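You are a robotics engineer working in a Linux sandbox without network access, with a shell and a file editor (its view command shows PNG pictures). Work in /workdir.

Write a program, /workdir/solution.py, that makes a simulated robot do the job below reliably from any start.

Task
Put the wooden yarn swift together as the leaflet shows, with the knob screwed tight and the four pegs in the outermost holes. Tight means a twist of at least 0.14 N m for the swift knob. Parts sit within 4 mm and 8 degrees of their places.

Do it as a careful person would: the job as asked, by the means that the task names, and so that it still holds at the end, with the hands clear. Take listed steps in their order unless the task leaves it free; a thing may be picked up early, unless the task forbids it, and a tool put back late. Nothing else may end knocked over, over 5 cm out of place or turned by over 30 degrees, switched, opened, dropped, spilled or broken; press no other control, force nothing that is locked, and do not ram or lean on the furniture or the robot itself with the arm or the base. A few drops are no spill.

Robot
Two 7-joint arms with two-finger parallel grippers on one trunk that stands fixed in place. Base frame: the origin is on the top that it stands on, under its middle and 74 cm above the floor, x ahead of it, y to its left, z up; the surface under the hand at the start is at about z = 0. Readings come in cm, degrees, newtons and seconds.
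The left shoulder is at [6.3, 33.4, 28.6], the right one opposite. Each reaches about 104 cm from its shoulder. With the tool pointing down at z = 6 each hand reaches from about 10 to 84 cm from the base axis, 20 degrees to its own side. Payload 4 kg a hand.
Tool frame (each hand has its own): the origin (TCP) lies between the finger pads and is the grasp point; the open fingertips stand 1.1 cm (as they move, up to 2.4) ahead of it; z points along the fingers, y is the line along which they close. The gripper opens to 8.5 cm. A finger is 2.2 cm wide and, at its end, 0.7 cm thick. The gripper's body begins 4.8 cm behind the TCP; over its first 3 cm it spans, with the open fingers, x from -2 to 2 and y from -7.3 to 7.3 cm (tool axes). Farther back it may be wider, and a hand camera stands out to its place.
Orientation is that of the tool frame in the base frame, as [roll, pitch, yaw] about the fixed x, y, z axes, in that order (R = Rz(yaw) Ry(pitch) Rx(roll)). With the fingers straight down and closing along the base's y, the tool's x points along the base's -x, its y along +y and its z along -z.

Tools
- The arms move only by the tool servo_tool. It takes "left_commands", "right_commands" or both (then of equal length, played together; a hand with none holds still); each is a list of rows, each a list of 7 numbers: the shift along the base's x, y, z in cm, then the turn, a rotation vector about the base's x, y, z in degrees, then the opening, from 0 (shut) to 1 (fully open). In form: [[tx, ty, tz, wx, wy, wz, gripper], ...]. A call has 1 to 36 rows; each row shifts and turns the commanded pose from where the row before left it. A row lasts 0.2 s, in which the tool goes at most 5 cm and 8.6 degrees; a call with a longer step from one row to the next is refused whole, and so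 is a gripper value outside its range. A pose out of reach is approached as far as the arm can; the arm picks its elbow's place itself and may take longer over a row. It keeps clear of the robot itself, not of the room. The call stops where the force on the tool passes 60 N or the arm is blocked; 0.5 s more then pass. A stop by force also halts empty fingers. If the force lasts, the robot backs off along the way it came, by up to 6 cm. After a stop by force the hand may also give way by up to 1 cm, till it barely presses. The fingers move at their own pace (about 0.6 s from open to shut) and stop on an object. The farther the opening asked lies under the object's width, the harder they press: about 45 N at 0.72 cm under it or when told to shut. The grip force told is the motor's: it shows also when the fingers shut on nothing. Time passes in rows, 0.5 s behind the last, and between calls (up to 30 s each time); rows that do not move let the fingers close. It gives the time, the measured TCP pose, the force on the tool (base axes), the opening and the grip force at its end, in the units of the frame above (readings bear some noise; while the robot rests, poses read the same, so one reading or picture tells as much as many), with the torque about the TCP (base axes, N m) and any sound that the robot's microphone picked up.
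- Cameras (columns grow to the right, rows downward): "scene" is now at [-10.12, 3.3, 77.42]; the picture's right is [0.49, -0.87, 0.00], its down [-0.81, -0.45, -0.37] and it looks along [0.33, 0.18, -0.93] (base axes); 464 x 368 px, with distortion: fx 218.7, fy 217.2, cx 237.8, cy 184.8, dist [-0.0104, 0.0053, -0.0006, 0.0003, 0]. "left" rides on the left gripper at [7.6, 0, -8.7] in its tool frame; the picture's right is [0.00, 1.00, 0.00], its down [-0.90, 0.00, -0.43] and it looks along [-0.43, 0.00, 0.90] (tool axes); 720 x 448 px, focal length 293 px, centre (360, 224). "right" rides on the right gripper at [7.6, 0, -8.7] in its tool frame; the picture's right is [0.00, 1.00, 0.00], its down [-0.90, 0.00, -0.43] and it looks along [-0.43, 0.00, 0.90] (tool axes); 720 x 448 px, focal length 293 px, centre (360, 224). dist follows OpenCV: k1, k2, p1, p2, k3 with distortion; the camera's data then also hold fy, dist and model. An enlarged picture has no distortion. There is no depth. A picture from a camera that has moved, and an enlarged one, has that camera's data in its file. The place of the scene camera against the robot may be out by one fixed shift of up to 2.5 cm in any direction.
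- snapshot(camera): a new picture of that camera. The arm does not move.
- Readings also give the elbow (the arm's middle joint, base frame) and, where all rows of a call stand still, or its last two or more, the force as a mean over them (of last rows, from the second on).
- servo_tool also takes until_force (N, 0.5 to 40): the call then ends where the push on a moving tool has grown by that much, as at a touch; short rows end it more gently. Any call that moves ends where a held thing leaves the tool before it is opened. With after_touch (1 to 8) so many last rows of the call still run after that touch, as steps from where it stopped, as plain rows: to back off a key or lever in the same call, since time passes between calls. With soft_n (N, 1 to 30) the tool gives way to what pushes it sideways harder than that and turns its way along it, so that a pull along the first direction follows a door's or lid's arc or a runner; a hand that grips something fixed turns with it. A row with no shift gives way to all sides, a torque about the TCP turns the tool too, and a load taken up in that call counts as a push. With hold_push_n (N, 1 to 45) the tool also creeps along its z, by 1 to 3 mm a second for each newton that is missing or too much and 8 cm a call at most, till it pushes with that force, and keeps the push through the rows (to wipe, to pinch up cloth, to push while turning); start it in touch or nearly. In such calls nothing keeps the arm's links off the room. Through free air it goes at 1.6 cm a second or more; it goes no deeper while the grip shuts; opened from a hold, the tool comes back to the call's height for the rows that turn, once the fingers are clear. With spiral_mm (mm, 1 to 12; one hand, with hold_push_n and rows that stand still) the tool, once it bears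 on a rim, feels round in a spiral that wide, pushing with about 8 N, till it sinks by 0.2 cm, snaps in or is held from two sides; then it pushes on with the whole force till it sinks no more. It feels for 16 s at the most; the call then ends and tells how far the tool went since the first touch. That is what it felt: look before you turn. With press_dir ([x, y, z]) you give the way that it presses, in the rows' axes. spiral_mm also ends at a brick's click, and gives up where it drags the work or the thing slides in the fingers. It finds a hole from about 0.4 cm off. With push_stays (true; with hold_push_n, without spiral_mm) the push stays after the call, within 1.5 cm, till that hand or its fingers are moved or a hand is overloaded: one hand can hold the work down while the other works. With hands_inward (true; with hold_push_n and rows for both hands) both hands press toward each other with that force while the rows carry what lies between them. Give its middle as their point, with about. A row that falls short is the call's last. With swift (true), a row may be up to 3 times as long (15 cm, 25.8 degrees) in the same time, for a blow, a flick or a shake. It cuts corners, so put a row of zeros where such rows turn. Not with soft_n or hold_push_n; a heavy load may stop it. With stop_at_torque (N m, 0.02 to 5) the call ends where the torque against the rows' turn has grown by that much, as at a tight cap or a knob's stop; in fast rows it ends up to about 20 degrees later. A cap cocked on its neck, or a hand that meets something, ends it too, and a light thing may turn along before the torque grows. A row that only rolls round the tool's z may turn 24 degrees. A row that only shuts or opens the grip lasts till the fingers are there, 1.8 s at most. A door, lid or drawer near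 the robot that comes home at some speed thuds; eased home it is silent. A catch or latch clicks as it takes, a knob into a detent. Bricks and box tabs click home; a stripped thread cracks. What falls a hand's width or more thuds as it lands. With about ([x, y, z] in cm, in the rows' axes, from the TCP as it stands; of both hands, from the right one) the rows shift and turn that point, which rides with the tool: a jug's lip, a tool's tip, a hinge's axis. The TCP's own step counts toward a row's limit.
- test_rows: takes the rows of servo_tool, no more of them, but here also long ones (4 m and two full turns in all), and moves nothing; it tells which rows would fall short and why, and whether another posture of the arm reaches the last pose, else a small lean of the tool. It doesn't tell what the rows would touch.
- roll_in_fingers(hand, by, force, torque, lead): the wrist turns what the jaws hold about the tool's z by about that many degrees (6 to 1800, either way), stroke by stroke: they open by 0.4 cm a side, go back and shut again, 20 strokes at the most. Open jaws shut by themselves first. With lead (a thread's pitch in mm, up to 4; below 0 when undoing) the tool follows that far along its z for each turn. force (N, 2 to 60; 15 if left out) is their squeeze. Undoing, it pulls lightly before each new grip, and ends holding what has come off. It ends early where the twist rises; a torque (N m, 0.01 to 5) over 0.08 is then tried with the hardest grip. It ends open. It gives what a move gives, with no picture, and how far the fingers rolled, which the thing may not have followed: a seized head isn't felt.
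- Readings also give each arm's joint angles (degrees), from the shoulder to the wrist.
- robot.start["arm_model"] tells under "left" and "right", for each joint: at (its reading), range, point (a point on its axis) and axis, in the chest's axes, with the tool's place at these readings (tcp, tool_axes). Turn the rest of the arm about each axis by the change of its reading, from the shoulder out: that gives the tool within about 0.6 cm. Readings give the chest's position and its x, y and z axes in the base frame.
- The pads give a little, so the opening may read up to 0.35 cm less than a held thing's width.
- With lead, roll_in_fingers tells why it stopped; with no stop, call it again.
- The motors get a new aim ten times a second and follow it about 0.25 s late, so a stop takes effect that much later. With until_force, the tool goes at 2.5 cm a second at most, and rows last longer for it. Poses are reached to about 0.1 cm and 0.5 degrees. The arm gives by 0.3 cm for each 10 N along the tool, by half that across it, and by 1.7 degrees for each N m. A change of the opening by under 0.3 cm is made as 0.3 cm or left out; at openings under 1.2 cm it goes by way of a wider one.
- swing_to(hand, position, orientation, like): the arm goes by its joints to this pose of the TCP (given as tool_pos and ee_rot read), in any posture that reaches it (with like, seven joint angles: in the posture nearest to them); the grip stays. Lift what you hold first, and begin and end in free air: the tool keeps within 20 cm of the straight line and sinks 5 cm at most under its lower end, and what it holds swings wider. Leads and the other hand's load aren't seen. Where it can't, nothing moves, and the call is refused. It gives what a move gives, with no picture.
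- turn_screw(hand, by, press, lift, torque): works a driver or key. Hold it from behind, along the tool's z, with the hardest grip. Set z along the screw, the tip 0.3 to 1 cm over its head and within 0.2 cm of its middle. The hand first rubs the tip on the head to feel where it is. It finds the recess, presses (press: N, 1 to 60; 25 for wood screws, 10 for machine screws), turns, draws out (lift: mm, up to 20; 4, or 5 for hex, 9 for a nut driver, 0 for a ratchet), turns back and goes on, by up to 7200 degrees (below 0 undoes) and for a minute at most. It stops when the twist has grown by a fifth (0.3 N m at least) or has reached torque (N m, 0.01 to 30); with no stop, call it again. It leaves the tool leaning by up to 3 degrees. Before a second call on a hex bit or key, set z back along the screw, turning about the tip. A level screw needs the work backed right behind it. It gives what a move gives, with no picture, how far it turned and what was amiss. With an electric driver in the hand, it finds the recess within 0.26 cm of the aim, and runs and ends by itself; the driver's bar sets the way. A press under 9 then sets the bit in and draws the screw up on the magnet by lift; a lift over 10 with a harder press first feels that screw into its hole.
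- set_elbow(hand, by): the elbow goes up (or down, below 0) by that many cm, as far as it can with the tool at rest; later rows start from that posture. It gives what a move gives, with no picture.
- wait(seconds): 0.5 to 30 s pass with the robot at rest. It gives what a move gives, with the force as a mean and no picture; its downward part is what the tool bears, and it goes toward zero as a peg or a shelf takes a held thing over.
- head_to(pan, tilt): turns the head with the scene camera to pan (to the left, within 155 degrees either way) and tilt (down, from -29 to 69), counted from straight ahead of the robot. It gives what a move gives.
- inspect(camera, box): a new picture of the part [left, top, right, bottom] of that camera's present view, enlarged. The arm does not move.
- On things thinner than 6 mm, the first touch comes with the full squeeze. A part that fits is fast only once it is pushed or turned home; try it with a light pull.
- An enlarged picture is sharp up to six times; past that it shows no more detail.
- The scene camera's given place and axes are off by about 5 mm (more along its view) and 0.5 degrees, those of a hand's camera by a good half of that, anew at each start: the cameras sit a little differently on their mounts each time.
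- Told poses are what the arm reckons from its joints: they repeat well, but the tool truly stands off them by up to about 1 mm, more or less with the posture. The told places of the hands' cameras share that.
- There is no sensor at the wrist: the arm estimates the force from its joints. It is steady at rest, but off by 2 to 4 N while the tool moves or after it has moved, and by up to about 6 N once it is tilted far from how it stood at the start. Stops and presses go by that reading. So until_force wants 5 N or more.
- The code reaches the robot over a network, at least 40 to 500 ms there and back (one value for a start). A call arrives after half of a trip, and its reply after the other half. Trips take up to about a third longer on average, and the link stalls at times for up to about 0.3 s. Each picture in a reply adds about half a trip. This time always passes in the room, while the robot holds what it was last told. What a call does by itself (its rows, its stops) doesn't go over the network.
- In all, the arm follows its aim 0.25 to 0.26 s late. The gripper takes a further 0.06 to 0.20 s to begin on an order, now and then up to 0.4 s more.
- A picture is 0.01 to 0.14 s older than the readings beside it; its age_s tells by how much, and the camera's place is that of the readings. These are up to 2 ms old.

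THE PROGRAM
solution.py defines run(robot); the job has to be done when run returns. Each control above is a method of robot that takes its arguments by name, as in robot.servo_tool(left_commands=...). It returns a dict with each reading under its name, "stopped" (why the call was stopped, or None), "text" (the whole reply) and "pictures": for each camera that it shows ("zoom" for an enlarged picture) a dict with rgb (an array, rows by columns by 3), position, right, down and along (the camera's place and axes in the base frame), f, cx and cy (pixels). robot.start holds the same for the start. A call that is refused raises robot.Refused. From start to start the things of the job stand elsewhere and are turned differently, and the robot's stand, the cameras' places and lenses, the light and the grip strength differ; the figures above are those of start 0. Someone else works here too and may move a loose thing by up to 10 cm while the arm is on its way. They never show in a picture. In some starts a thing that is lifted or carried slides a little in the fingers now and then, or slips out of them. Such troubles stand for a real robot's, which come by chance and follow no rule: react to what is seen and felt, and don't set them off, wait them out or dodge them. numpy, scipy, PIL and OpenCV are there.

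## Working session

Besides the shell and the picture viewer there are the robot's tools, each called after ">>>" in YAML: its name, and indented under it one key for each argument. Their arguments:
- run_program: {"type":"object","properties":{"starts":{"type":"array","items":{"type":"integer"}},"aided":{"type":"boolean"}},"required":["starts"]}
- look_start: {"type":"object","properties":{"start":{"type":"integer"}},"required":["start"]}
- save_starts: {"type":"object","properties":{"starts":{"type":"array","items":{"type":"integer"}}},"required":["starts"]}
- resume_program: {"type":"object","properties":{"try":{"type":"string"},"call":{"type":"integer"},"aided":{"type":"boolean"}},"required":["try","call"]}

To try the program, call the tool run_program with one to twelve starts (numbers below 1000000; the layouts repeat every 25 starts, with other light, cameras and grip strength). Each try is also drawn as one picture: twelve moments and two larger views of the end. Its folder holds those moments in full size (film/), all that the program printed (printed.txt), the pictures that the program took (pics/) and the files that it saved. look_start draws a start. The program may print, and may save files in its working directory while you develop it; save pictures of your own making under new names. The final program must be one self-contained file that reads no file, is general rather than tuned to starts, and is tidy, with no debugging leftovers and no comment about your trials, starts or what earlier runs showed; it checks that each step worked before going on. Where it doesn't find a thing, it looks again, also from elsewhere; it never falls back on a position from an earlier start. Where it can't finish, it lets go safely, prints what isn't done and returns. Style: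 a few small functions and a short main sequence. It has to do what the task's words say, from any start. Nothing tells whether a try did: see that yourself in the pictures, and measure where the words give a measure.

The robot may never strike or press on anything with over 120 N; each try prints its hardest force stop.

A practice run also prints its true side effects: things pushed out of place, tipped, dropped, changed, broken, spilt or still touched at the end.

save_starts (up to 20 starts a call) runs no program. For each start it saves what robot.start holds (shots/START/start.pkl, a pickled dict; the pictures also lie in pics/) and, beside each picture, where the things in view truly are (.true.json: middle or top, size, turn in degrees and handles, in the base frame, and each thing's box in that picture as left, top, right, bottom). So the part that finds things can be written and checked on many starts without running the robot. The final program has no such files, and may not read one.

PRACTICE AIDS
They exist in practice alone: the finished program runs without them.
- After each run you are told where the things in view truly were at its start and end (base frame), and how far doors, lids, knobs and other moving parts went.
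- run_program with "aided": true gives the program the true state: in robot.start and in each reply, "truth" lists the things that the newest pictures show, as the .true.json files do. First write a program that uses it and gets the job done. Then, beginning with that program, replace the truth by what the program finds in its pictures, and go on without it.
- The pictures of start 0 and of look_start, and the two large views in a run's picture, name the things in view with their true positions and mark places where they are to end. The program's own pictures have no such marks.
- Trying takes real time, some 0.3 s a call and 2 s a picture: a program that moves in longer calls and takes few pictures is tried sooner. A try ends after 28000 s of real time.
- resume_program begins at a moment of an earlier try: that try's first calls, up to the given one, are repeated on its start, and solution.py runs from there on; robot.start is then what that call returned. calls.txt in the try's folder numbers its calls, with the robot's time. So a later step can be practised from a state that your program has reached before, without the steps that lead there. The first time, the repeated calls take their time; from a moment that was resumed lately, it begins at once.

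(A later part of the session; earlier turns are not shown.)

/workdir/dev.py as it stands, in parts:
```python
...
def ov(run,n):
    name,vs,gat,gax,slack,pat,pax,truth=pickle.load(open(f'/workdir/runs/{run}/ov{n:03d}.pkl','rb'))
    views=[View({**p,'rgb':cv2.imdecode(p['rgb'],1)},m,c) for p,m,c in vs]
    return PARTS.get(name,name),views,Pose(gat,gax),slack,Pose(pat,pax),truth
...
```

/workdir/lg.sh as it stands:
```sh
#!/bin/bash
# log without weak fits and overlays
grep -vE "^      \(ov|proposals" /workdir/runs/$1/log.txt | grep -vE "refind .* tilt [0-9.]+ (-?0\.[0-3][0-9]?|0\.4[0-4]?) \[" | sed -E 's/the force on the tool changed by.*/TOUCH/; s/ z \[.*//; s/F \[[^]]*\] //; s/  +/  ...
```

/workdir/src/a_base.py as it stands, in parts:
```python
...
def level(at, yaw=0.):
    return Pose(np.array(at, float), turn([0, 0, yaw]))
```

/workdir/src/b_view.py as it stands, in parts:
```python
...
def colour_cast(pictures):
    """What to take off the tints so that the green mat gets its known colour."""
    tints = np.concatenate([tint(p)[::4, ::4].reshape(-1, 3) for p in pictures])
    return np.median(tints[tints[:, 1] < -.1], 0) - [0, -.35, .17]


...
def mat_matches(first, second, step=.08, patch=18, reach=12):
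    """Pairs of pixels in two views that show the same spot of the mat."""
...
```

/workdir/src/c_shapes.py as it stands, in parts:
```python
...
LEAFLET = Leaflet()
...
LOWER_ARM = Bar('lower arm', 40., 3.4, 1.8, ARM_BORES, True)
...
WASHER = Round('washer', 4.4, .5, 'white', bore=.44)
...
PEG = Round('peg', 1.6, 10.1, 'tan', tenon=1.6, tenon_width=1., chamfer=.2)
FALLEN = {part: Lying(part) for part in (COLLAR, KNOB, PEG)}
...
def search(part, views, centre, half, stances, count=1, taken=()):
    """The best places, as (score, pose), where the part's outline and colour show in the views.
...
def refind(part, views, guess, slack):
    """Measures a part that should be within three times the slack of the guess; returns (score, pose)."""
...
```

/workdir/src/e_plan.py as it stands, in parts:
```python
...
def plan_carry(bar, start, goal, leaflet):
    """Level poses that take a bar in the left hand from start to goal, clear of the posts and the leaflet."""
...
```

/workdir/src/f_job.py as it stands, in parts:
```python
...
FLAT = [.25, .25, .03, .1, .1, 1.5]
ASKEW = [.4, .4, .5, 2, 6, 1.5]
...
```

>>> run_program:
  starts: [104,105,106,107,108,109,110,111,112,125,126,127]
  aided: false

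```text
start 104: the program ran to its end; ended at 871 s after 443 calls; force stops 0; side effects: none; picture: runs/040_start104/film.png
truly, at the start (base frame, cm): swift foot middle [15.6, 14.3, 3.9], turned -82.0 degrees; cross foot middle [18.1, 44.8, 1.9], turned 5.0 degrees; swift arm middle [17.4, 51.7, 1.7], turned 5.0 degrees; swift arm middle [16.8, 58.3, 1.7], turned 5.0 degrees; wooden collar middle [8.6, -10.6, 3.2], turned -87.0 degrees; nylon washer middle [10.0, -18.5, 3.2], turned -87.0 degrees; yarn peg middle [21.1, -9.9, 5.6], turned -87.0 degrees; yarn peg middle [26.6, -9.6, 5.6], turned -87.0 degrees; yarn peg middle [21.5, -17.9, 5.6], turned -87.0 degrees; yarn peg middle [27.0, -17.6, 5.6], turned -87.0 degrees; swift knob middle [15.1, -10.7, 3.0], turned -87.0 degrees; yarn swift leaflet middle [49.5, 15.7, 13.3], turned -95.0 degrees; peg rack board middle [17.3, -14.1, 1.5], turned -87.0 degrees; long parts board middle [17.5, 51.3, 0.4], turned -85.0 degrees
truly, at the end (base frame, cm): swift foot middle [17.7, 15.3, 3.9], turned -94.0 degrees; cross foot middle [17.7, 15.4, 1.1], turned -4.0 degrees; swift arm middle [17.7, 15.4, 5.8], turned -93.0 degrees; swift arm middle [17.7, 15.4, 5.8], turned -3.0 degrees; wooden collar middle [17.7, 15.4, 3.3], turned -162.0 degrees; yarn peg middle [-0.3, 16.4, 10.1], turned -108.0 degrees; yarn peg middle [18.6, 33.3, 10.1], turned 165.0 degrees; yarn peg middle [16.8, -2.6, 10.1], turned -107.0 degrees; yarn peg middle [35.7, 14.5, 10.1], turned -102.0 degrees; swift knob middle [17.7, 15.3, 7.7], turned -40.0 degrees; long parts board middle [17.5, 51.3, 0.4], turned -85.0 degrees; peg rack board middle [17.3, -14.1, 1.5], turned -87.0 degrees; yellow t-shirt middle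 [52.1, -42.2, -0.1], its own corners (two of the hem, then the upper outer ends) [[29.0, -25.8, 0.2], [29.0, -59.2, 0.2], [63.4, -60.4, -8.7], [63.6, -17.3, 0.3]], the middle of its top edge [72.4, -42.5, 0.2], 100% lying open
cross foot: left hand: the cross foot slipped out
The swift is together.

start 105: the program ran to its end; ended at 568 s after 332 calls; force stops 0; side effects: none; picture: runs/040_start105/film.png
truly, at the start (base frame, cm): swift foot middle [16.9, 14.0, 3.9], turned -73.0 degrees; cross foot middle [19.4, 46.1, 1.9], turned -3.0 degrees; swift arm middle [19.8, 53.1, 1.7], turned -3.0 degrees; swift arm middle [20.2, 59.6, 1.7], turned -3.0 degrees; wooden collar middle [5.8, -13.1, 3.2], turned -82.0 degrees; nylon washer middle [7.9, -20.8, 3.2], turned -82.0 degrees; yarn peg middle [18.1, -11.2, 5.6], turned -82.0 degrees; yarn peg middle [23.6, -10.4, 5.6], turned -82.0 degrees; yarn peg middle [19.3, -19.2, 5.6], turned -82.0 degrees; yarn peg middle [24.7, -18.4, 5.6], turned -82.0 degrees; swift knob middle [12.3, -12.6, 3.0], turned -82.0 degrees; long parts board middle [19.7, 52.7, 0.4], turned -93.0 degrees; yarn swift leaflet middle [50.1, 17.7, 13.3], turned -88.0 degrees
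truly, at the end (base frame, cm): swift foot middle [24.2, 10.7, 3.9], turned -74.0 degrees; cross foot middle [19.0, 45.9, 1.9], turned -5.0 degrees; swift arm middle [19.8, 53.1, 1.7], turned -3.0 degrees; swift arm middle [20.2, 59.6, 1.7], turned -3.0 degrees; wooden collar middle [5.8, -13.1, 3.2], turned -82.0 degrees; nylon washer middle [7.9, -20.8, 3.2], turned -82.0 degrees; yarn peg middle [18.1, -11.2, 5.6], turned -82.0 degrees; yarn peg middle [23.6, -10.4, 5.6], turned -82.0 degrees; yarn peg middle [19.3, -19.2, 5.6], turned -82.0 degrees; yarn peg middle [24.7, -18.4, 5.6], turned -82.0 degrees; swift knob middle [12.3, -12.6, 3.0], turned -82.0 degrees; long parts board middle [19.7, 52.7, 0.4], turned -93.0 degrees; peg rack board middle [14.7, -15.8, 1.5], turned -82.0 degrees; yellow t-shirt middle [52.1, -42.2, -0.1], its own corners (two of the hem, then the upper outer ends) [[28.9, -25.9, 0.2], [28.9, -59.2, 0.2], [63.3, -60.4, -8.7], [63.6, -17.3, 0.3]], the middle of its top edge [72.4, -42.5, 0.2], 100% lying open
swift foot: the swift foot is not where it was expected
cross foot: the stud is not where it was expected
cross foot: the stud is not where it was expected
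swift foot: the fingers missed the swift foot
cross foot: the stud is not where it was expected
swift foot: the fingers missed the swift foot
cross foot: the stud is not where it was expected
swift foot: the fingers missed the swift foot
cross foot: the stud is not where it was expected
swift foot: the fingers missed the swift foot
Stopped: the cross foot is not in its place. Not done: cross foot, collar, washer, lower arm, upper arm, knob, peg, peg, peg, peg

start 106: the program ran to its end; ended at 854 s after 416 calls; force stops 0; side effects: none; picture: runs/040_start106/film.png
truly, at the start (base frame, cm): swift foot middle [16.3, 18.5, 3.9], turned -91.0 degrees; cross foot middle [18.5, 44.5, 1.9], turned 5.0 degrees; swift arm middle [17.8, 51.5, 1.7], turned 5.0 degrees; swift arm middle [17.2, 58.1, 1.7], turned 5.0 degrees; wooden collar middle [7.9, -11.8, 3.2], turned -95.0 degrees; nylon washer middle [8.3, -19.8, 3.2], turned -95.0 degrees; yarn peg middle [20.4, -12.8, 5.6], turned -95.0 degrees; yarn peg middle [25.9, -13.3, 5.6], turned -95.0 degrees; yarn peg middle [19.7, -20.8, 5.6], turned -95.0 degrees; yarn peg middle [25.2, -21.2, 5.6], turned -95.0 degrees; swift knob middle [14.4, -12.8, 3.0], turned -95.0 degrees; yarn swift leaflet middle [53.2, 14.4, 13.3], turned -94.0 degrees; peg rack board middle [16.1, -16.5, 1.5], turned -95.0 degrees
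truly, at the end (base frame, cm): swift foot middle [17.7, 15.4, 3.9], turned -93.0 degrees; cross foot middle [17.7, 15.4, 1.1], turned -3.0 degrees; swift arm middle [17.6, 15.5, 5.8], turned -94.0 degrees; swift arm middle [17.6, 15.5, 5.8], turned -4.0 degrees; wooden collar middle [17.7, 15.4, 3.3], turned -143.0 degrees; yarn peg middle [16.3, -2.5, 10.1], turned -110.0 degrees; yarn peg middle [35.6, 14.3, 10.1], turned -109.0 degrees; yarn peg middle [-0.3, 16.7, 10.1], turned -110.0 degrees; yarn peg middle [19.1, 33.4, 10.1], turned 166.0 degrees; swift knob middle [17.7, 15.4, 7.7], turned -64.0 degrees; long parts board middle [17.8, 51.1, 0.4], turned -85.0 degrees; peg rack board middle [16.0, -16.5, 1.5], turned -95.0 degrees; yellow t-shirt middle [52.1, -42.2, -0.1], its own corners (two of the hem, then the upper outer ends) [[29.0, -25.8, 0.2], [29.0, -59.2, 0.2], [63.4, -60.4, -8.7], [63.6, -17.3, 0.3]], the middle of its top edge [72.4, -42.5, 0.2], 100% lying open
The swift is together.

start 107: the program ran to its end; ended at 865 s after 419 calls; force stops 0; side effects: none; picture: runs/040_start107/film.png
truly, at the start (base frame, cm): swift foot middle [16.7, 15.1, 3.9], turned -80.0 degrees; cross foot middle [19.2, 42.0, 1.9], turned -1.0 degrees; swift arm middle [19.3, 49.0, 1.7], turned -1.0 degrees; swift arm middle [19.4, 55.6, 1.7], turned -1.0 degrees; wooden collar middle [6.5, -10.2, 3.2], turned -94.0 degrees; nylon washer middle [6.9, -18.3, 3.2], turned -94.0 degrees; yarn peg middle [19.0, -11.1, 5.6], turned -94.0 degrees; yarn peg middle [24.4, -11.5, 5.6], turned -94.0 degrees; yarn peg middle [18.4, -19.1, 5.6], turned -94.0 degrees; yarn peg middle [23.9, -19.4, 5.6], turned -94.0 degrees; swift knob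 middle [12.9, -11.2, 3.0], turned -94.0 degrees; yarn swift leaflet middle [48.9, 13.4, 13.3], turned -106.0 degrees; peg rack board middle [14.7, -14.8, 1.5], turned -94.0 degrees; long parts board middle [19.3, 48.6, 0.4], turned -91.0 degrees
truly, at the end (base frame, cm): swift foot middle [17.7, 15.4, 3.9], turned -93.0 degrees; cross foot middle [17.7, 15.4, 1.1], turned -3.0 degrees; swift arm middle [17.7, 15.4, 5.8], turned -96.0 degrees; swift arm middle [17.7, 15.5, 5.8], turned -6.0 degrees; wooden collar middle [17.7, 15.5, 3.3], turned -151.0 degrees; yarn peg middle [35.6, 13.7, 10.1], turned -109.0 degrees; yarn peg middle [-0.2, 17.3, 10.1], turned -120.0 degrees; yarn peg middle [19.5, 33.3, 10.1], turned 176.0 degrees; yarn peg middle [15.9, -2.5, 10.1], turned -109.0 degrees; swift knob middle [17.7, 15.4, 7.7], turned -167.0 degrees; long parts board middle [19.3, 48.6, 0.4], turned -91.0 degrees; peg rack board middle [14.7, -14.8, 1.5], turned -94.0 degrees; yellow t-shirt middle [52.1, -42.2, -0.1], its own corners (two of the hem, then the upper outer ends) [[28.9, -25.9, 0.2], [28.9, -59.2, 0.2], [63.3, -60.4, -8.7], [63.6, -17.3, 0.3]], the middle of its top edge [72.4, -42.5, 0.2], 100% lying open
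The swift is together.

start 108: the program ran to its end; ended at 790 s after 429 calls; force stops 0; side effects: none; picture: runs/040_start108/film.png
truly, at the start (base frame, cm): swift foot middle [16.4, 13.1, 3.9], turned -94.0 degrees; cross foot middle [19.9, 46.3, 1.9], turned 1.0 degrees; swift arm middle [19.7, 53.3, 1.7], turned 1.0 degrees; swift arm middle [19.6, 59.9, 1.7], turned 1.0 degrees; wooden collar middle [6.1, -14.6, 3.2], turned -80.0 degrees; nylon washer middle [8.5, -22.3, 3.2], turned -80.0 degrees; yarn peg middle [18.4, -12.4, 5.6], turned -80.0 degrees; yarn peg middle [23.8, -11.5, 5.6], turned -80.0 degrees; yarn peg middle [19.8, -20.3, 5.6], turned -80.0 degrees; yarn peg middle [25.2, -19.3, 5.6], turned -80.0 degrees; swift knob middle [12.6, -13.9, 3.0], turned -80.0 degrees; yarn swift leaflet middle [51.4, 18.9, 13.3], turned -81.0 degrees; peg rack board middle [15.2, -17.0, 1.5], turned -80.0 degrees; yellow t-shirt middle [52.1, -42.2, -0.1], its own corners (two of the hem, then the upper outer ends) [[28.9, -25.9, 0.2], [28.9, -59.2, 0.2], [63.3, -60.4, -8.7], [63.6, -17.3, 0.3]], the middle of its top edge [72.4, -42.5, 0.2], 100% lying open
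truly, at the end (base frame, cm): swift foot middle [17.9, 15.5, 3.9], turned -93.0 degrees; cross foot middle [17.9, 15.5, 1.1], turned -3.0 degrees; swift arm middle [17.9, 15.4, 5.8], turned -92.0 degrees; swift arm middle [17.9, 15.5, 5.8], turned -2.0 degrees; wooden collar middle [17.9, 15.5, 3.3], turned -144.0 degrees; yarn peg middle [18.7, 33.4, 10.1], turned 173.0 degrees; yarn peg middle [17.2, -2.6, 10.1], turned -96.0 degrees; yarn peg middle [35.9, 14.7, 10.1], turned -96.0 degrees; yarn peg middle [-0.1, 16.1, 10.1], turned -103.0 degrees; swift knob middle [17.9, 15.5, 7.7], turned -48.0 degrees; long parts board middle [19.8, 52.9, 0.4], turned -89.0 degrees; peg rack board middle [15.2, -17.1, 1.5], turned -80.0 degrees; yellow t-shirt middle [52.1, -42.2, -0.1], its own corners (two of the hem, then the upper outer ends) [[28.9, -25.9, 0.2], [28.9, -59.2, 0.2], [63.3, -60.4, -8.7], [63.6, -17.3, 0.3]], the middle of its top edge [72.4, -42.5, 0.2], 100% lying open
The swift is together.

start 109: the program ran to its end; ended at 1014 s after 473 calls; force stops 0; side effects: none; picture: runs/040_start109/film.png
truly, at the start (base frame, cm): swift foot middle [15.9, 17.9, 3.9], turned -93.0 degrees; cross foot middle [19.6, 43.4, 1.9], turned 2.0 degrees; swift arm middle [19.3, 50.4, 1.7], turned 2.0 degrees; swift arm middle [19.1, 57.0, 1.7], turned 2.0 degrees; wooden collar middle [9.0, -9.6, 3.2], turned -95.0 degrees; nylon washer middle [9.3, -17.7, 3.2], turned -95.0 degrees; yarn peg middle [21.5, -10.7, 5.6], turned -95.0 degrees; yarn peg middle [26.9, -11.2, 5.6], turned -95.0 degrees; yarn peg middle [20.8, -18.7, 5.6], turned -95.0 degrees; yarn peg middle [26.3, -19.1, 5.6], turned -95.0 degrees; swift knob middle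 [15.4, -10.7, 3.0], turned -95.0 degrees; yarn swift leaflet middle [53.6, 13.4, 13.3], turned -79.0 degrees; long parts board middle [19.3, 50.0, 0.4], turned -88.0 degrees; peg rack board middle [17.1, -14.3, 1.5], turned -95.0 degrees
truly, at the end (base frame, cm): swift foot middle [17.6, 14.5, 3.9], turned -93.0 degrees; cross foot middle [17.6, 14.5, 1.1], turned -3.0 degrees; swift arm middle [17.5, 14.5, 5.8], turned -93.0 degrees; swift arm middle [17.5, 14.5, 5.8], turned -3.0 degrees; wooden collar middle [17.6, 14.5, 3.3], turned -142.0 degrees; yarn peg middle [16.5, -3.5, 10.1], turned -108.0 degrees; yarn peg middle [-0.5, 15.6, 10.1], turned -113.0 degrees; yarn peg middle [18.6, 32.4, 10.1], turned 178.0 degrees; yarn peg middle [35.5, 13.4, 10.1], turned -110.0 degrees; swift knob middle [17.6, 14.5, 7.7], turned -46.0 degrees; long parts board middle [19.3, 50.0, 0.4], turned -88.0 degrees; peg rack board middle [17.1, -14.3, 1.5], turned -95.0 degrees; yellow t-shirt middle [52.1, -42.2, -0.1], its own corners (two of the hem, then the upper outer ends) [[29.0, -25.8, 0.2], [29.0, -59.2, 0.2], [63.4, -60.4, -8.7], [63.6, -17.3, 0.3]], the middle of its top edge [72.4, -42.5, 0.2], 100% lying open
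cross foot: the cross foot is not where it was expected
upper arm: left hand: the upper arm slipped out
The swift is together.

start 110: the program ran to its end; ended at 1083 s after 521 calls; force stops 0; side effects: none; picture: runs/040_start110/film.png
truly, at the start (base frame, cm): swift foot middle [15.4, 16.2, 3.9], turned -86.0 degrees; cross foot middle [18.7, 43.9, 1.9], turned 1.0 degrees; swift arm middle [18.6, 50.9, 1.7], turned 1.0 degrees; swift arm middle [18.6, 57.5, 1.7], turned 1.0 degrees; wooden collar middle [7.5, -10.9, 3.2], turned -91.0 degrees; nylon washer middle [8.3, -18.9, 3.2], turned -91.0 degrees; yarn peg middle [20.0, -11.1, 5.6], turned -91.0 degrees; yarn peg middle [25.5, -11.2, 5.6], turned -91.0 degrees; yarn peg middle [19.8, -19.1, 5.6], turned -91.0 degrees; yarn peg middle [25.3, -19.2, 5.6], turned -91.0 degrees; swift knob middle [14.0, -11.5, 3.0], turned -91.0 degrees; long parts board middle [18.7, 50.5, 0.4], turned -89.0 degrees; yarn swift leaflet middle [48.6, 16.8, 13.3], turned -85.0 degrees; peg rack board middle [15.9, -15.0, 1.5], turned -91.0 degrees
truly, at the end (base frame, cm): swift foot middle [17.5, 15.7, 3.9], turned -90.0 degrees; cross foot middle [17.6, 15.7, 1.1], turned 0.0 degrees; swift arm middle [17.5, 15.7, 5.8], turned -89.0 degrees; swift arm middle [17.5, 15.7, 5.8], turned 1.0 degrees; yarn peg middle [20.0, -11.1, 5.6], turned -91.0 degrees; yarn peg middle [25.5, -11.2, 5.6], turned -91.0 degrees; yarn peg middle [19.8, -19.1, 5.6], turned -91.0 degrees; yarn peg middle [25.3, -19.2, 5.6], turned -91.0 degrees; swift knob middle [19.3, 16.1, 8.2], turned -86.0 degrees; long parts board middle [18.7, 50.6, 0.4], turned -89.0 degrees; peg rack board middle [15.9, -15.0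, 1.5], turned -91.0 degrees; yellow t-shirt middle [52.1, -42.2, -0.1], its own corners (two of the hem, then the upper outer ends) [[29.0, -25.8, 0.2], [29.0, -59.2, 0.2], [63.4, -60.4, -8.7], [63.6, -17.3, 0.3]], the middle of its top edge [72.4, -42.5, 0.2], 100% lying open
knob: the grip shut on nothing
knob: right hand: out of reach
knob: right hand: out of reach
knob: right hand: out of reach
knob: right hand: out of reach
Stopped: the knob is not in its place. Not done: knob, peg, peg, peg, peg

start 111: the program ran to its end; ended at 994 s after 473 calls; force stops 0; side effects: none; picture: runs/040_start111/film.png
truly, at the start (base frame, cm): swift foot middle [16.5, 17.3, 3.9], turned -88.0 degrees; cross foot middle [18.6, 45.0, 1.9], turned -1.0 degrees; swift arm middle [18.8, 52.0, 1.7], turned -1.0 degrees; swift arm middle [18.9, 58.6, 1.7], turned -1.0 degrees; wooden collar middle [7.8, -12.2, 3.2], turned -85.0 degrees; nylon washer middle [9.5, -20.1, 3.2], turned -85.0 degrees; yarn peg middle [20.3, -11.1, 5.6], turned -85.0 degrees; yarn peg middle [25.8, -10.6, 5.6], turned -85.0 degrees; yarn peg middle [21.0, -19.0, 5.6], turned -85.0 degrees; yarn peg middle [26.5, -18.5, 5.6], turned -85.0 degrees; swift knob middle [14.4, -12.1, 3.0], turned -85.0 degrees; yarn swift leaflet middle [52.1, 16.3, 13.3], turned -80.0 degrees; long parts board middle [18.8, 51.6, 0.4], turned -91.0 degrees; peg rack board middle [16.7, -15.4, 1.5], turned -85.0 degrees
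truly, at the end (base frame, cm): swift foot middle [17.3, 14.9, 3.9], turned -93.0 degrees; cross foot middle [17.4, 14.9, 1.1], turned -3.0 degrees; swift arm middle [17.3, 14.8, 5.8], turned -96.0 degrees; swift arm middle [17.3, 14.9, 5.8], turned -6.0 degrees; yarn peg middle [15.4, -3.1, 10.1], turned -100.0 degrees; yarn peg middle [35.2, 13.0, 10.1], turned -101.0 degrees; yarn peg middle [-0.6, 16.7, 10.1], turned -110.0 degrees; yarn peg middle [19.1, 32.7, 10.1], turned 171.0 degrees; swift knob middle [17.3, 14.9, 7.7], turned -84.0 degrees; long parts board middle [18.8, 51.6, 0.4], turned -91.0 degrees; peg rack board middle [16.6, -15.4, 1.5], turned -85.0 degrees; yellow t-shirt middle [52.1, -42.2, -0.1], its own corners (two of the hem, then the upper outer ends) [[28.9, -25.9, 0.2], [28.9, -59.2, 0.2], [63.3, -60.4, -8.7], [63.6, -17.3, 0.3]], the middle of its top edge [72.4, -42.5, 0.2], 100% lying open
knob: the knob is not where it was expected
The swift is together.

start 112: the program did not end by itself; ended at 226 s after 151 calls; force stops 0; side effects: none; picture: runs/040_start112/film.png
truly, at the start (base frame, cm): swift foot middle [16.3, 14.7, 3.9], turned -92.0 degrees; cross foot middle [19.2, 44.0, 1.9], turned 2.0 degrees; swift arm middle [18.9, 51.0, 1.7], turned 2.0 degrees; swift arm middle [18.7, 57.6, 1.7], turned 2.0 degrees; wooden collar middle [10.3, -8.3, 3.2], turned -103.0 degrees; nylon washer middle [9.5, -16.3, 3.2], turned -103.0 degrees; yarn peg middle [22.5, -11.1, 5.6], turned -103.0 degrees; yarn peg middle [27.8, -12.3, 5.6], turned -103.0 degrees; yarn peg middle [20.7, -18.9, 5.6], turned -103.0 degrees; yarn peg middle [26.0, -20.1, 5.6], turned -103.0 degrees; swift knob middle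 [16.5, -10.2, 3.0], turned -103.0 degrees; yarn swift leaflet middle [52.7, 13.7, 13.3], turned -77.0 degrees; peg rack board middle [17.7, -14.1, 1.5], turned -103.0 degrees; long parts board middle [19.0, 50.6, 0.4], turned -88.0 degrees
truly, at the end (base frame, cm): swift foot middle [17.9, 15.6, 3.9], turned -90.0 degrees; cross foot middle [17.9, 15.5, 1.1], turned 0.0 degrees; swift arm middle [18.9, 51.0, 1.7], turned 2.0 degrees; swift arm middle [18.7, 57.6, 1.7], turned 2.0 degrees; wooden collar middle [17.9, 15.6, 3.3], turned -149.0 degrees; nylon washer middle [18.0, 15.6, 4.7], turned -148.0 degrees; yarn peg middle [22.5, -11.1, 5.6], turned -103.0 degrees; yarn peg middle [27.8, -12.3, 5.6], turned -103.0 degrees; yarn peg middle [20.7, -18.9, 5.6], turned -103.0 degrees; yarn peg middle [26.0, -20.1, 5.6], turned -103.0 degrees; swift knob middle [16.5, -10.2, 3.0], turned -103.0 degrees; long parts board middle [19.0, 50.6, 0.4], turned -88.0 degrees; peg rack board middle [17.7, -14.1, 1.5], turned -103.0 degrees; yellow t-shirt middle [52.1, -42.2, -0.1], its own corners (two of the hem, then the upper outer ends) [[28.9, -25.9, 0.2], [28.9, -59.2, 0.2], [63.3, -60.4, -8.7], [63.6, -17.3, 0.3]], the middle of its top edge [72.4, -42.5, 0.2], 100% lying open

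start 125: the program did not end by itself; ended at 269 s after 178 calls; force stops 0; side effects: none; picture: runs/040_start125/film.png
truly, at the start (base frame, cm): swift foot middle [15.5, 13.8, 3.9], turned -85.0 degrees; cross foot middle [19.3, 45.9, 1.9], turned -3.0 degrees; swift arm middle [19.7, 52.9, 1.7], turned -3.0 degrees; swift arm middle [20.1, 59.5, 1.7], turned -3.0 degrees; wooden collar middle [6.4, -12.1, 3.2], turned -91.0 degrees; nylon washer middle [7.2, -20.2, 3.2], turned -91.0 degrees; yarn peg middle [18.9, -12.4, 5.6], turned -91.0 degrees; yarn peg middle [24.4, -12.5, 5.6], turned -91.0 degrees; yarn peg middle [18.7, -20.4, 5.6], turned -91.0 degrees; yarn peg middle [24.2, -20.5, 5.6], turned -91.0 degrees; swift knob middle [12.9, -12.8, 3.0], turned -91.0 degrees; yarn swift leaflet middle [50.2, 13.5, 13.3], turned -83.0 degrees
truly, at the end (base frame, cm): swift foot middle [18.1, 15.5, 3.9], turned -90.0 degrees; cross foot middle [18.1, 15.5, 1.1], turned 0.0 degrees; swift arm middle [18.2, 15.5, 5.8], turned -90.0 degrees; swift arm middle [20.1, 59.5, 1.7], turned -3.0 degrees; nylon washer middle [18.1, 15.4, 4.6], turned -152.0 degrees; yarn peg middle [18.9, -12.4, 5.6], turned -91.0 degrees; yarn peg middle [24.4, -12.5, 5.6], turned -91.0 degrees; yarn peg middle [18.7, -20.4, 5.6], turned -91.0 degrees; yarn peg middle [24.2, -20.5, 5.6], turned -91.0 degrees; swift knob middle [12.9, -12.8, 3.0], turned -91.0 degrees; long parts board middle [19.7, 52.5, 0.4], turned -93.0 degrees; peg rack board middle [14.8, -16.3, 1.5], turned -91.0 degrees; yellow t-shirt middle [52.1, -42.2, -0.1], its own corners (two of the hem, then the upper outer ends) [[28.9, -25.9, 0.2], [28.9, -59.2, 0.2], [63.3,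 -60.4, -8.7], [63.6, -17.3, 0.3]], the middle of its top edge [72.4, -42.5, 0.2], 100% lying open

start 126: the program did not end by itself; ended at 348 s after 184 calls; force stops 0; side effects: none; picture: runs/040_start126/film.png
truly, at the start (base frame, cm): 
truly, at the end (base frame, cm): swift foot middle [18.0, 15.6, 3.9], turned -90.0 degrees; cross foot middle [18.0, 15.5, 1.1], turned 0.0 degrees; swift arm middle [18.3, 52.6, 1.7], turned 1.0 degrees; swift arm middle [18.2, 59.2, 1.7], turned 1.0 degrees; wooden collar middle [18.0, 15.6, 3.3], turned -142.0 degrees; nylon washer middle [18.0, 15.6, 4.7], turned -141.0 degrees; yarn peg middle [20.3, -10.9, 5.6], turned -82.0 degrees; yarn peg middle [25.7, -10.1, 5.6], turned -82.0 degrees; yarn peg middle [21.4, -18.9, 5.6], turned -82.0 degrees; yarn peg middle [26.9, -18.1, 5.6], turned -82.0 degrees; swift knob middle [14.4, -12.3, 3.0], turned -82.0 degrees; long parts board middle [18.3, 52.2, 0.4], turned -89.0 degrees; peg rack board middle [16.9, -15.5, 1.5], turned -82.0 degrees; yellow t-shirt middle [52.1, -42.2, -0.1], its own corners (two of the hem, then the upper outer ends) [[28.9, -25.9, 0.2], [28.9, -59.2, 0.2], [63.3, -60.4, -8.7], [63.6, -17.3, 0.3]], the middle of its top edge [72.4, -42.5, 0.2], 100% lying open; yarn swift leaflet middle [49.1, 16.8, 13.3], turned -100.0 degrees
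swift foot: the fingers missed the swift foot

start 127: the program ran to its end; ended at 862 s after 413 calls; force stops 0; side effects: none; picture: runs/040_start127/film.png
truly, at the start (base frame, cm): swift foot middle [17.0, 16.9, 3.9], turned -84.0 degrees; cross foot middle [19.3, 46.3, 1.9], turned -4.0 degrees; swift arm middle [19.8, 53.3, 1.7], turned -4.0 degrees; swift arm middle [20.2, 59.9, 1.7], turned -4.0 degrees; wooden collar middle [7.6, -12.9, 3.2], turned -87.0 degrees; nylon washer middle [9.0, -20.8, 3.2], turned -87.0 degrees; yarn peg middle [20.1, -12.3, 5.6], turned -87.0 degrees; yarn peg middle [25.6, -12.1, 5.6], turned -87.0 degrees; yarn peg middle [20.5, -20.3, 5.6], turned -87.0 degrees; yarn peg middle [26.0, -20.1, 5.6], turned -87.0 degrees; swift knob middle [14.2, -13.1, 3.0], turned -87.0 degrees; yarn swift leaflet middle [51.9, 18.3, 13.3], turned -85.0 degrees; peg rack board middle [16.3, -16.5, 1.5], turned -87.0 degrees
truly, at the end (base frame, cm): swift foot middle [17.8, 15.3, 3.9], turned -90.0 degrees; cross foot middle [17.8, 15.3, 1.1], turned -1.0 degrees; swift arm middle [17.8, 15.4, 5.8], turned -92.0 degrees; swift arm middle [17.8, 15.4, 5.8], turned -2.0 degrees; yarn peg middle [17.2, -2.6, 10.1], turned -103.0 degrees; yarn peg middle [-0.3, 16.0, 10.1], turned -109.0 degrees; yarn peg middle [35.7, 14.8, 10.1], turned -103.0 degrees; yarn peg middle [18.3, 33.4, 10.1], turned 167.0 degrees; swift knob middle [17.8, 15.3, 7.7], turned -54.0 degrees; long parts board middle [19.7, 52.9, 0.4], turned -94.0 degrees; peg rack board middle [16.2, -16.5, 1.5], turned -87.0 degrees; yellow t-shirt middle [52.1, -42.2, -0.1], its own corners (two of the hem, then the upper outer ends) [[28.9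, -25.9, 0.2], [28.9, -59.2, 0.2], [63.3, -60.4, -8.7], [63.6, -17.3, 0.3]], the middle of its top edge [72.4, -42.5, 0.2], 100% lying open
The swift is together.
```

```bash
cd /workdir; for r in 112 125 126; do echo "--- $r"; ls -la --time-style=full-iso runs/040_start$r | grep -vE " ov[0-9]" | cut -c24-; tail -3 runs/040_start$r/calls.txt | cut -c1-250; cat runs/040_start$r/printed.txt | tail -5; tail -4 runs/040_start$r/log.txt | cut -c1-200; done; nproc; free -g; df -h /workdir | tail -1; du -sh runs
```

```text
--- 112

nt    4096 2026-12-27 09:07:40.354630654 +0000 .
nt    4096 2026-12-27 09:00:12.394614281 +0000 ..
nt    3195 1970-01-01 00:00:00.000000000 +0000 calls.txt
nt    4096 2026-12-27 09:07:39.878630637 +0000 film
nt 1647131 1970-01-01 00:00:00.000000000 +0000 film.png
nt   16411 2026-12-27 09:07:17.242629809 +0000 log.txt
nt    4096 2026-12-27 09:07:07.258159725 +0000 pics
nt       0 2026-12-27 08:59:32.329472241 +0000 printed.txt
nt   63782 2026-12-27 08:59:31.750874366 +0000 solution.py
149 224.8 s snapshot
150 226.1 s servo_tool
151 226.2 s snapshot
== lower arm
      . l servo 224.7 [26.43 45.96 22.97] q [-82.  36. -83. 111.  28.  86. 150.] F [-1.   1.6  0.6] w 8.52 
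      . l servo 226.1 [29.52 54.02 22.98] q [-81.  43. -77.  99.  35.  93. 157.] F [-0.2  0.   0.8] w 8.52 
   proposals lower arm [(0.62, array([18.75, 57.7 ,  0.8 ])), (0.56, array([18.95, 51.1 ,  0.8 ])), (0.12, array([-1.85, 57.1 ,  0.  ]))]
--- 125

nt    4096 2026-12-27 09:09:47.218635291 +0000 .
nt    4096 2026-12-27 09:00:12.394614281 +0000 ..
nt    3799 1970-01-01 00:00:00.000000000 +0000 calls.txt
nt    4096 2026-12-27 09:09:46.038635248 +0000 film
nt 1563363 1970-01-01 00:00:00.000000000 +0000 film.png
nt   19678 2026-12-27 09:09:22.310634380 +0000 log.txt
nt    4096 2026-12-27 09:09:15.662788952 +0000 pics
nt       0 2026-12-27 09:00:10.286614204 +0000 printed.txt
nt   63782 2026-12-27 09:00:09.680883785 +0000 solution.py
176 265.4 s test_rows
177 268.5 s servo_tool
178 269.3 s swing_to
      . l servo 263.9 [24.46 11.01 23.  ] q [-10.  35. -75. 106.  18.  77. 118.] F [-2.6  0.5  0.4] w 8.53 
      . l servo 265.1 [27.45 19.06 23.  ] q [-26.  35. -79. 109.  20.  80. 128.] F [-2.  -0.8  0. ] w 8.53 
      . l servo 268.5 [27.92 56.03 21.99] q [-84.  44. -75.  98.  35.  94. 155.] F [-1.1 -0.4 -0.2] w 8.53 
      . l swing 269.3 [27.93 56.   22.  ] q [-84.  44. -75.  98.  35.  94. 155.] F [-1.1 -0.3 -0.1] w 8.53 
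--- 126

nt    4096 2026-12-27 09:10:41.178637263 +0000 .
nt    4096 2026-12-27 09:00:12.394614281 +0000 ..
nt    3943 1970-01-01 00:00:00.000000000 +0000 calls.txt
nt    4096 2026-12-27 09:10:41.154637262 +0000 film
nt 1621631 1970-01-01 00:00:00.000000000 +0000 film.png
nt   20133 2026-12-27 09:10:06.695749800 +0000 log.txt
nt    4096 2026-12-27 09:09:59.314287760 +0000 pics
nt      46 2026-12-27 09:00:48.850615614 +0000 printed.txt
nt   63782 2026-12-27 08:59:02.151567600 +0000 solution.py
182 345.6 s snapshot
183 347.3 s servo_tool
184 347.6 s snapshot
swift foot: the fingers missed the swift foot
   refind lower arm [18.17 59.23  0.78] yaw 1.2 tilt 0.0 0.88 [-0.03  0.03 -0.02] 
      (ov040)
   refind lower arm [17.74 59.49  0.01] yaw 1.0 tilt 0.0 0.51 [-0.32  0.02  0.01] 
      (ov041)
2
               total        used        free      shared  buff/cache   available
Mem:               3           0           2           0           0           3
Swap:              0           0           0
/dev/vda        252G  5.1G   77G   7% /
3.7G	runs
```

```bash
cd /workdir && cat > mem.py <<'E'
from dev import *
import dev, tracemalloc, time, resource, glob
dev.tell=lambda *a:None
print('base rss',resource.getrusage(0).ru_maxrss//1024)
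def peak(name,f):
    tracemalloc.start(); t=time.process_time(); r=f(); print(name,'peak MB',tracemalloc.get_traced_memory()[1]>>20,'cpu %.1f'%(time.process_time()-t), 'rss',resource.getrusage(0).ru_maxrss//1024); tracemalloc.stop(); return r
part,views,guess,slack,pose,truth=ov('040_start126',40)
print(peak('refind FLAT',lambda:refind(part,views,guess,FLAT))[0])
print(peak('refind ASKEW',lambda:refind(part,views,guess,ASKEW))[0])
eye=views[0].eye
peak('search bar',lambda:search(part,views,eye,28,[level([0,0,z],y) for z in (0,.8,2.2,4.4,6.7) for y in range(-90,90,20)],3))
peak('search ring',lambda:search(WASHER,views+views[:1],eye,28,[level([0,0,z]) for z in (0,.8,2.1,2.2,2.9,4.4,6.7)],3))
peak('search lying',lambda:search(FALLEN[PEG],views+views[:1],eye,28,[level([0,0,z],y) for z in (0,1,2.1,6.7) for y in (0,40)],3))
peak('search leaflet',lambda:search(LEAFLET,views*4,[42,15],36,[level([0,0,0],y) for y in range(5)]))
peak('mat',lambda:mat_matches(*views))
peak('plan',lambda:plan_carry(LOWER_ARM,level([18.7,51,.8],1),level([21.6,15.5,4.9],-90),level([39.2,16,0],5)))
peak('cast',lambda:colour_cast([v.picture for v in views*2]))
E
python3 mem.py
```

```text
base rss 95
refind FLAT peak MB 696 cpu 2.5 rss 810
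0.8282401065170172
refind ASKEW peak MB 1234 cpu 2.9 rss 1353
0.8321275219451292
search bar peak MB 18 cpu 0.9 rss 1353
search ring peak MB 94 cpu 1.6 rss 1353
search lying peak MB 18 cpu 0.3 rss 1353
search leaflet peak MB 26 cpu 0.3 rss 1353
mat peak MB 40 cpu 0.2 rss 1353
plan peak MB 106 cpu 0.3 rss 1353
cast peak MB 11 cpu 0.0 rss 1353
```

```bash
cd /workdir && ./lg.sh 040_start105 130 | sed -E 's/q \[[^]]*\] //' | sed -n '/== swift foot/,$p' | head -90
```

```text
== swift foot
 . r servo 51.8 [24.58 11.01 23. ] w 8.53 
 . r servo 53.5 [27.52 19.05 23.04] w 8.53 
 refind swift foot [16.83 14.05 0.01] yaw -72.9 tilt 0.0 0.78 [ 0. -0.05 0.01] 
 grip swift foot heading 45 lean 0 fitting_grips 0.5
 . r servo 60.0 [16.86 14.07 11.93] w 2.64 
TROUBLE the swift foot is not where it was expected
 . r servo 61.9 [16.87 14.06 11.93] w 4.43 
 . r servo 63.0 [16.91 14.01 15.98] w 4.43 
 . r servo 66.5 [ 26.98 -26.01 21.97] w 4.43 
 . r swing 67.4 [ 27. -25.99 21.97] w 4.43 
 . l servo 68.9 [28.02 56. 21.99] w 8.53 
 . l swing 69.8 [28.02 56. 21.99] w 8.53 
 . r servo 73.4 [24.44 11.04 22.95] w 8.49 
 . r servo 75.0 [27.46 19. 23.01] w 8.49 
 . r servo 79.1 [ 27.02 -26.09 22.05] w 8.49 
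 . r swing 80.0 [ 27.03 -26.06 22.06] w 8.49 
 refind swift foot [16.44 15.68 0. ] yaw -90.0 tilt 0.0 0.6 [-1.56 0.18 0. ] 
 proud 0.00 tilt 0.0
== cross foot
 . l servo 83.1 [26.47 46.01 23.01] w 8.53 
 . l servo 84.7 [29.47 54.05 23. ] w 8.53 
 refind cross foot [19.25 46.03 0.8 ] yaw -3.5 tilt 0.0 0.75 [0.04 0.06 0. ] 
 refind cross foot [19.42 45.94 0. ] yaw -3.9 tilt 0.0 0.52 [0.32 0.03 0. ] 
 grip cross foot heading -4 lean 22 fitting_grips 0.5
 . l servo 95.8 [24.14 45.69 8.16] w 6.23 
 refind cross foot [19.25 46.03 0.8 ] yaw -3.6 tilt 0.0 0.94 [ 0. -0.01 -0. ] 
 . l servo 97.4 [24.13 45.74 7.66] w 6.23 
 . l servo 100.3 [24.13 45.74 3.65] w 6.23 
 . l servo 102.0 [24.12 45.74 3.66] w 4.4 
 carry spare 3.6 [[19.5, 46.5, -6.0], [25.5, 45.0, 6.0], [28.5, 39.0, 30.0], [27.0, 33.0, 36.0], [22.5, 27.0, 24.0], [18.0, 21.0, 
 . l servo 108.0 [21.34 19.28 14.93] w 4.4 
 . l servo 108.9 [21.32 19.26 12.67] w 4.4 
 refind cross foot [16.45 19.25 9.75] yaw -0.1 tilt 0.2 0.96 [ 0.08 0. -0.08] 
TROUBLE the stud is not where it was expected
 . r servo 111.2 [ 26.94 -25.92 21.93] w 8.49 
 . r swing 112.2 [ 27.03 -26. 21.95] w 8.49 
 carry spare 3.6 [[16.5, 19.5, 0.0], [22.5, 25.5, 24.0], [27.0, 31.5, 36.0], [28.5, 37.5, 36.0], [27.0, 43.5, 12.0], [21.0, 45.0, 
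 . l servo 117.6 [24.02 45.76 14.94] w 4.4 
 . l servo 119.5 [24.04 45.75 4.71] w 4.4 
 . l servo 121.4 [24.09 45.7 3.66] w 4.4 
 . l servo 122.5 [24.02 45.76 3.66] w 6.23 
 . l servo 123.5 [24.06 45.71 7.69] w 6.23 
 . l servo 124.8 [24.09 45.7 7.65] w 8.03 
 . l servo 125.9 [24.06 45.71 11.61] w 8.03 
 . l servo 128.0 [28. 56.06 21.99] w 8.03 
 . l swing 128.9 [27.98 56.07 21.97] w 8.03 
 . l servo 132.8 [24.47 10.88 23.04] w 8.53 
 . l servo 134.3 [27.52 18.99 23.08] w 8.53 
 . l servo 137.9 [27.99 56. 22.06] w 8.53 
 . l swing 138.8 [28.01 56.03 21.99] w 8.53 
NOT SEATED
 . r servo 143.7 [24.46 11.07 23.15] w 8.49 
 . r servo 145.3 [27.48 18.96 22.99] w 8.49 
 refind swift foot [16.41 15.46 -0. ] yaw -90.1 tilt 0.0 0.61 [-0.03 -0.22 -0. ] 
 . r servo 149.9 [ 27.05 -26.08 22.04] w 8.49 
 . r swing 150.9 [ 27.06 -26.03 22.05] w 8.49 
== cross foot
 . l servo 152.7 [26.46 45.95 22.98] w 8.53 
 . l servo 154.3 [29.55 54.08 22.97] w 8.53 
 . l servo 155.9 [20.94 54.96 23.07] w 8.53 
 refind cross foot [19.23 45.95 0.8 ] yaw -3.6 tilt 0.0 0.8 [ 0.08 -0.1 -0. ] 
 refind cross foot [19. 45.93 0. ] yaw -4.1 tilt 0.0 0.5 [-0.09 -0.02 0. ] 
 refind cross foot [19.21 45.91 0.76] yaw -3.3 tilt 0.9 0.78 [-0.01 -0.04 -0.03] 
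 refind cross foot [12.64 60.11 -0.47] yaw -3.6 tilt 0.7 0.46 [-0.23 0.13 -0.47] 
 grip cross foot heading -4 lean 22 fitting_grips 0.5
 . l servo 178.5 [24.14 45.6 8.14] w 6.23 
 refind cross foot [19.19 46. 0.79] yaw -3.6 tilt 0.0 0.93 [-0.03 0.05 -0. ] 
 . l servo 180.4 [24.1 45.69 7.67] w 6.23 
 . l servo 183.3 [24.08 45.68 3.68] w 6.23 
 . l servo 185.0 [24.08 45.68 3.69] w 4.4 
 carry spare 3.6 [[19.5, 46.5, -6.0], [25.5, 45.0, 6.0], [28.5, 39.0, 30.0], [27.0, 33.0, 36.0], [22.5, 27.0, 24.0], [18.0, 21.0, 
 . l servo 190.9 [21.31 19.09 14.91] w 4.4 
 . l servo 191.8 [21.3 19.06 12.71] w 4.4 
 refind cross foot [16.52 19.07 9.45] yaw 0.0 tilt 3.7 0.97 [ 0.17 0. -0.37] 
TROUBLE the stud is not where it was expected
 . r servo 194.1 [ 26.92 -25.96 21.94] w 8.49 
 . r swing 195.0 [ 26.91 -25.96 21.94] w 8.49 
 carry spare 3.6 [[16.5, 19.5, 0.0], [22.5, 25.5, 24.0], [27.0, 31.5, 36.0], [28.5, 37.5, 36.0], [27.0, 43.5, 12.0], [21.0, 45.0, 
 . l servo 200.4 [24.13 45.64 15.01] w 4.4 
 . l servo 202.3 [24.05 45.68 4.8 ] w 4.4 
 . l servo 204.2 [24.17 45.65 3.79] w 4.4 
 . l servo 205.9 [24.17 45.64 3.79] w 6.23 
 . l servo 207.0 [24.14 45.72 7.68] w 6.23 
 . l servo 208.1 [24.12 45.67 7.66] w 8.03 
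 . l servo 209.2 [24.12 45.63 11.64] w 8.03 
 . l servo 211.3 [28.01 56.03 21.94] w 8.03 
 . l swing 212.2 [28. 56.03 22.04] w 8.03 
 . l servo 216.1 [24.51 10.94 22.92] w 8.53 
 . l servo 217.6 [27.49 19.13 22.99] w 8.53 
```

```bash
cd /workdir && grep -A1 -n "refind swift foot" runs/040_start105/log.txt | head -8 | cut -c1-120; n=$(grep -A1 "refind swift foot \[16.44" runs/040_start105/log.txt | grep -o "ov[0-9]*"); cp runs/040_start105/$n.jpg pics/a.jpg; ./lg.sh 040_start110 150 | sed -E 's/q \[[^]]*\] //' | sed -n '/== knob/,$p' | head -75
```

```text
22:   refind swift foot [16.83 14.05  0.01] yaw -72.9 tilt 0.0 0.78 [ 0.   -0.05  0.01] 
23-      (ov000)
--
26:   refind swift foot [18.01 12.54  0.01] yaw -73.6 tilt 0.0 0.27 [ 1.18 -1.52  0.  ] 
27-      (ov001)
--
39:   refind swift foot [16.44 15.68  0.  ] yaw -90.0 tilt 0.0 0.6 [-1.56  0.18  0.  ] 
40-      (ov002)
== knob
 . r servo 363.1 [ 27.51 -15.94 23.03] w 8.51 
 . r servo 364.4 [30.51 -7.99 22.93] w 8.51 
 . r servo 365.8 [21.94 -7.02 22.97] w 8.51 
 refind knob [ 14.07 -11.45 2.1 ] yaw -0.0 tilt 0.0 0.77 [-0.01 -0.03 -0. ] 
 refind peg [ 25.58 -11.12 0.5 ] yaw 0.0 tilt 0.0 0.81 [ 0. 0.01 -0. ] 
 refind peg [ 25.46 -19.11 0.5 ] yaw -0.0 tilt 0.0 0.82 [0.08 0.01 0. ] 
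 refind peg [ 20.09 -11.03 0.5 ] yaw -0.0 tilt 0.0 0.81 [ 0.01 -0.11 -0. ] 
 refind peg [ 19.97 -19.04 0.5 ] yaw -0.0 tilt 0.0 0.76 [-0.01 -0.01 0. ] 
 grip knob heading 10 lean 15 other_grips 0.5
 . r servo 370.8 [ 14.34 -11.42 9.35] w 4.85 
 refind knob [ 14.1 -11.39 2.1 ] yaw 10.0 tilt 0.0 0.77 [0.03 0.06 0. ] 
 . r servo 371.8 [ 14.4 -11.28 8.8 ] w 4.85 
 . r servo 374.4 [ 14.41 -11.4 4.79] w 4.85 
 . r servo 376.1 [ 14.42 -11.3 4.8 ] w 3.04 
 . r servo 377.1 [ 14.39 -11.3 6.82] w 3.04 
 . r servo 380.3 [32.34 0.58 4.69] w 3.04 
 . r servo 381.1 [32.33 0.52 3.7 ] w 3.04 
 . r servo 382.9 [32.35 0.55 2.7 ] w 3.04 
 . r servo 383.8 [32.34 0.53 2.58] w 4.79 
 . r servo 384.8 [32.43 0.53 6.66] w 4.79 
 grip knob heading 10 lean 0 fitting_grips 0.5
 . r servo 387.1 [31.94 0.55 7.1 ] w 4.79 
 refind knob [32.06 0.6 0. ] yaw 10.0 tilt 0.0 0.79 [0.06 0.1 0. ] 
 . r servo 388.2 [32.14 0.56 6.68] w 4.79 
 . r servo 390.8 [32.05 0.62 2.71] w 4.79 
 . r servo 392.0 [32.04 0.61 2.7 ] w 3.0 
 . r servo 395.8 [19.39 17. 13.74] w 3.0 
 . r servo 396.8 [19.29 17.01 11.85] w 3.0 
 refind knob [19.27 17.02 9.33] yaw 45.1 tilt 0.6 0.86 [-0.16 -0.06 0.09] 
 refind stud [18.15 15.8 -0. ] yaw 45.0 tilt 0.0 0.9 [ 0.12 0. -0. ] 
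 . r servo 398.9 [18.25 15.85 11.52] w 3.0 
 . r servo 399.7 [18.25 15.9 10.82] w 3.0 
 . r servo 402.0 [18.28 15.93 10.49] w 3.0 stopped in row 9 (right hand): TOUCH
 knob touch [18.13 15.86 7.89]
 . l servo 405.7 [24.71 28.19 3.85] w 0.0 
 . l servo 407.3 [22.8 27.53 2.87] w 0.0 
 . r roll_ 432.1 [18.45 15.93 10.78] w 2.01 the grip shut on nothing
 roll 310.0 the grip shut on nothing
 . r servo 434.1 [18.4 15.92 16.74] w 4.79 
 . l servo 434.9 [24.65 28.26 3.91] w 0.0 
 . l servo 438.0 [28. 56.03 21.95] w 0.0 
 . l swing 438.8 [28. 56.03 21.95] w 0.0 
 . r servo 439.6 [18.44 15.92 20.77] w 4.79 
 . r swing 445.9 [21.97 8.08 22.01] w 4.79 
TROUBLE the grip shut on nothing
 . r servo 448.8 [ 26.95 -26.12 22. ] w 4.79 
 . r swing 450.8 [ 27.04 -25.96 21.98] w 4.79 
 . l servo 452.0 [28.03 55.93 22.05] w 0.0 
 . l swing 452.8 [27.99 56.05 22.04] w 0.0 
 . r servo 457.0 [24.51 10.95 22.98] w 8.51 
 . r servo 458.4 [27.52 19.06 22.97] w 8.51 
 . r servo 462.1 [ 27.05 -25.98 22.09] w 8.51 
 . r swing 462.9 [ 27.02 -26.01 21.96] w 8.51 
NOT SEATED
 . r servo 466.6 [24.52 11.02 23.03] w 8.51 
 . r servo 468.1 [27.48 18.95 22.93] w 8.51 
 refind upper arm [17.59 15.79 4.9 ] yaw 0.8 tilt 0.0 0.77 [-0.43 -0.02 0. ] 
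 . r servo 473.6 [ 27.07 -26.05 22.05] w 8.51 
 . r swing 474.5 [ 27.07 -26.08 22.05] w 8.51 
== knob
 . r servo 476.1 [ 27.47 -15.85 23. ] w 8.51 
 . r servo 477.5 [30.47 -8. 22.98] w 8.51 
 . r servo 478.8 [21.91 -7.08 22.95] w 8.51 
 refind peg [ 25.58 -11.12 0.5 ] yaw -0.0 tilt 0.0 0.82 [ 0.03 -0.07 -0. ] 
 refind peg [ 25.47 -19.13 0.5 ] yaw -0.0 tilt 0.0 0.78 [ 0.02 -0.08 0. ] 
 refind peg [ 20.09 -11.03 0.5 ] yaw 0.0 tilt 0.0 0.84 [ 0.04 -0.08 -0. ] 
 refind peg [ 19.96 -19.04 0.5 ] yaw 0.0 tilt 0.0 0.74 [0.01 0.01 0. ] 
 refind fallen knob [ 0.33 -1.73 2.03] yaw -90.2 tilt 8.9 0.51 [-0.09 0.27 -0.07] 
 . r servo 505.4 [24.56 11.03 23. ] w 8.51 
 . r servo 506.8 [27.45 18.96 22.87] w 8.51 
 . r servo 508.1 [19.02 19.99 23. ] w 8.51 
 . r servo 535.6 [20.44 -3.93 23.06] w 8.51 
 . r servo 537.0 [23.49 4.01 22.95] w 8.51 
 . r servo 538.3 [14.94 4.99 22.97] w 8.51 
```

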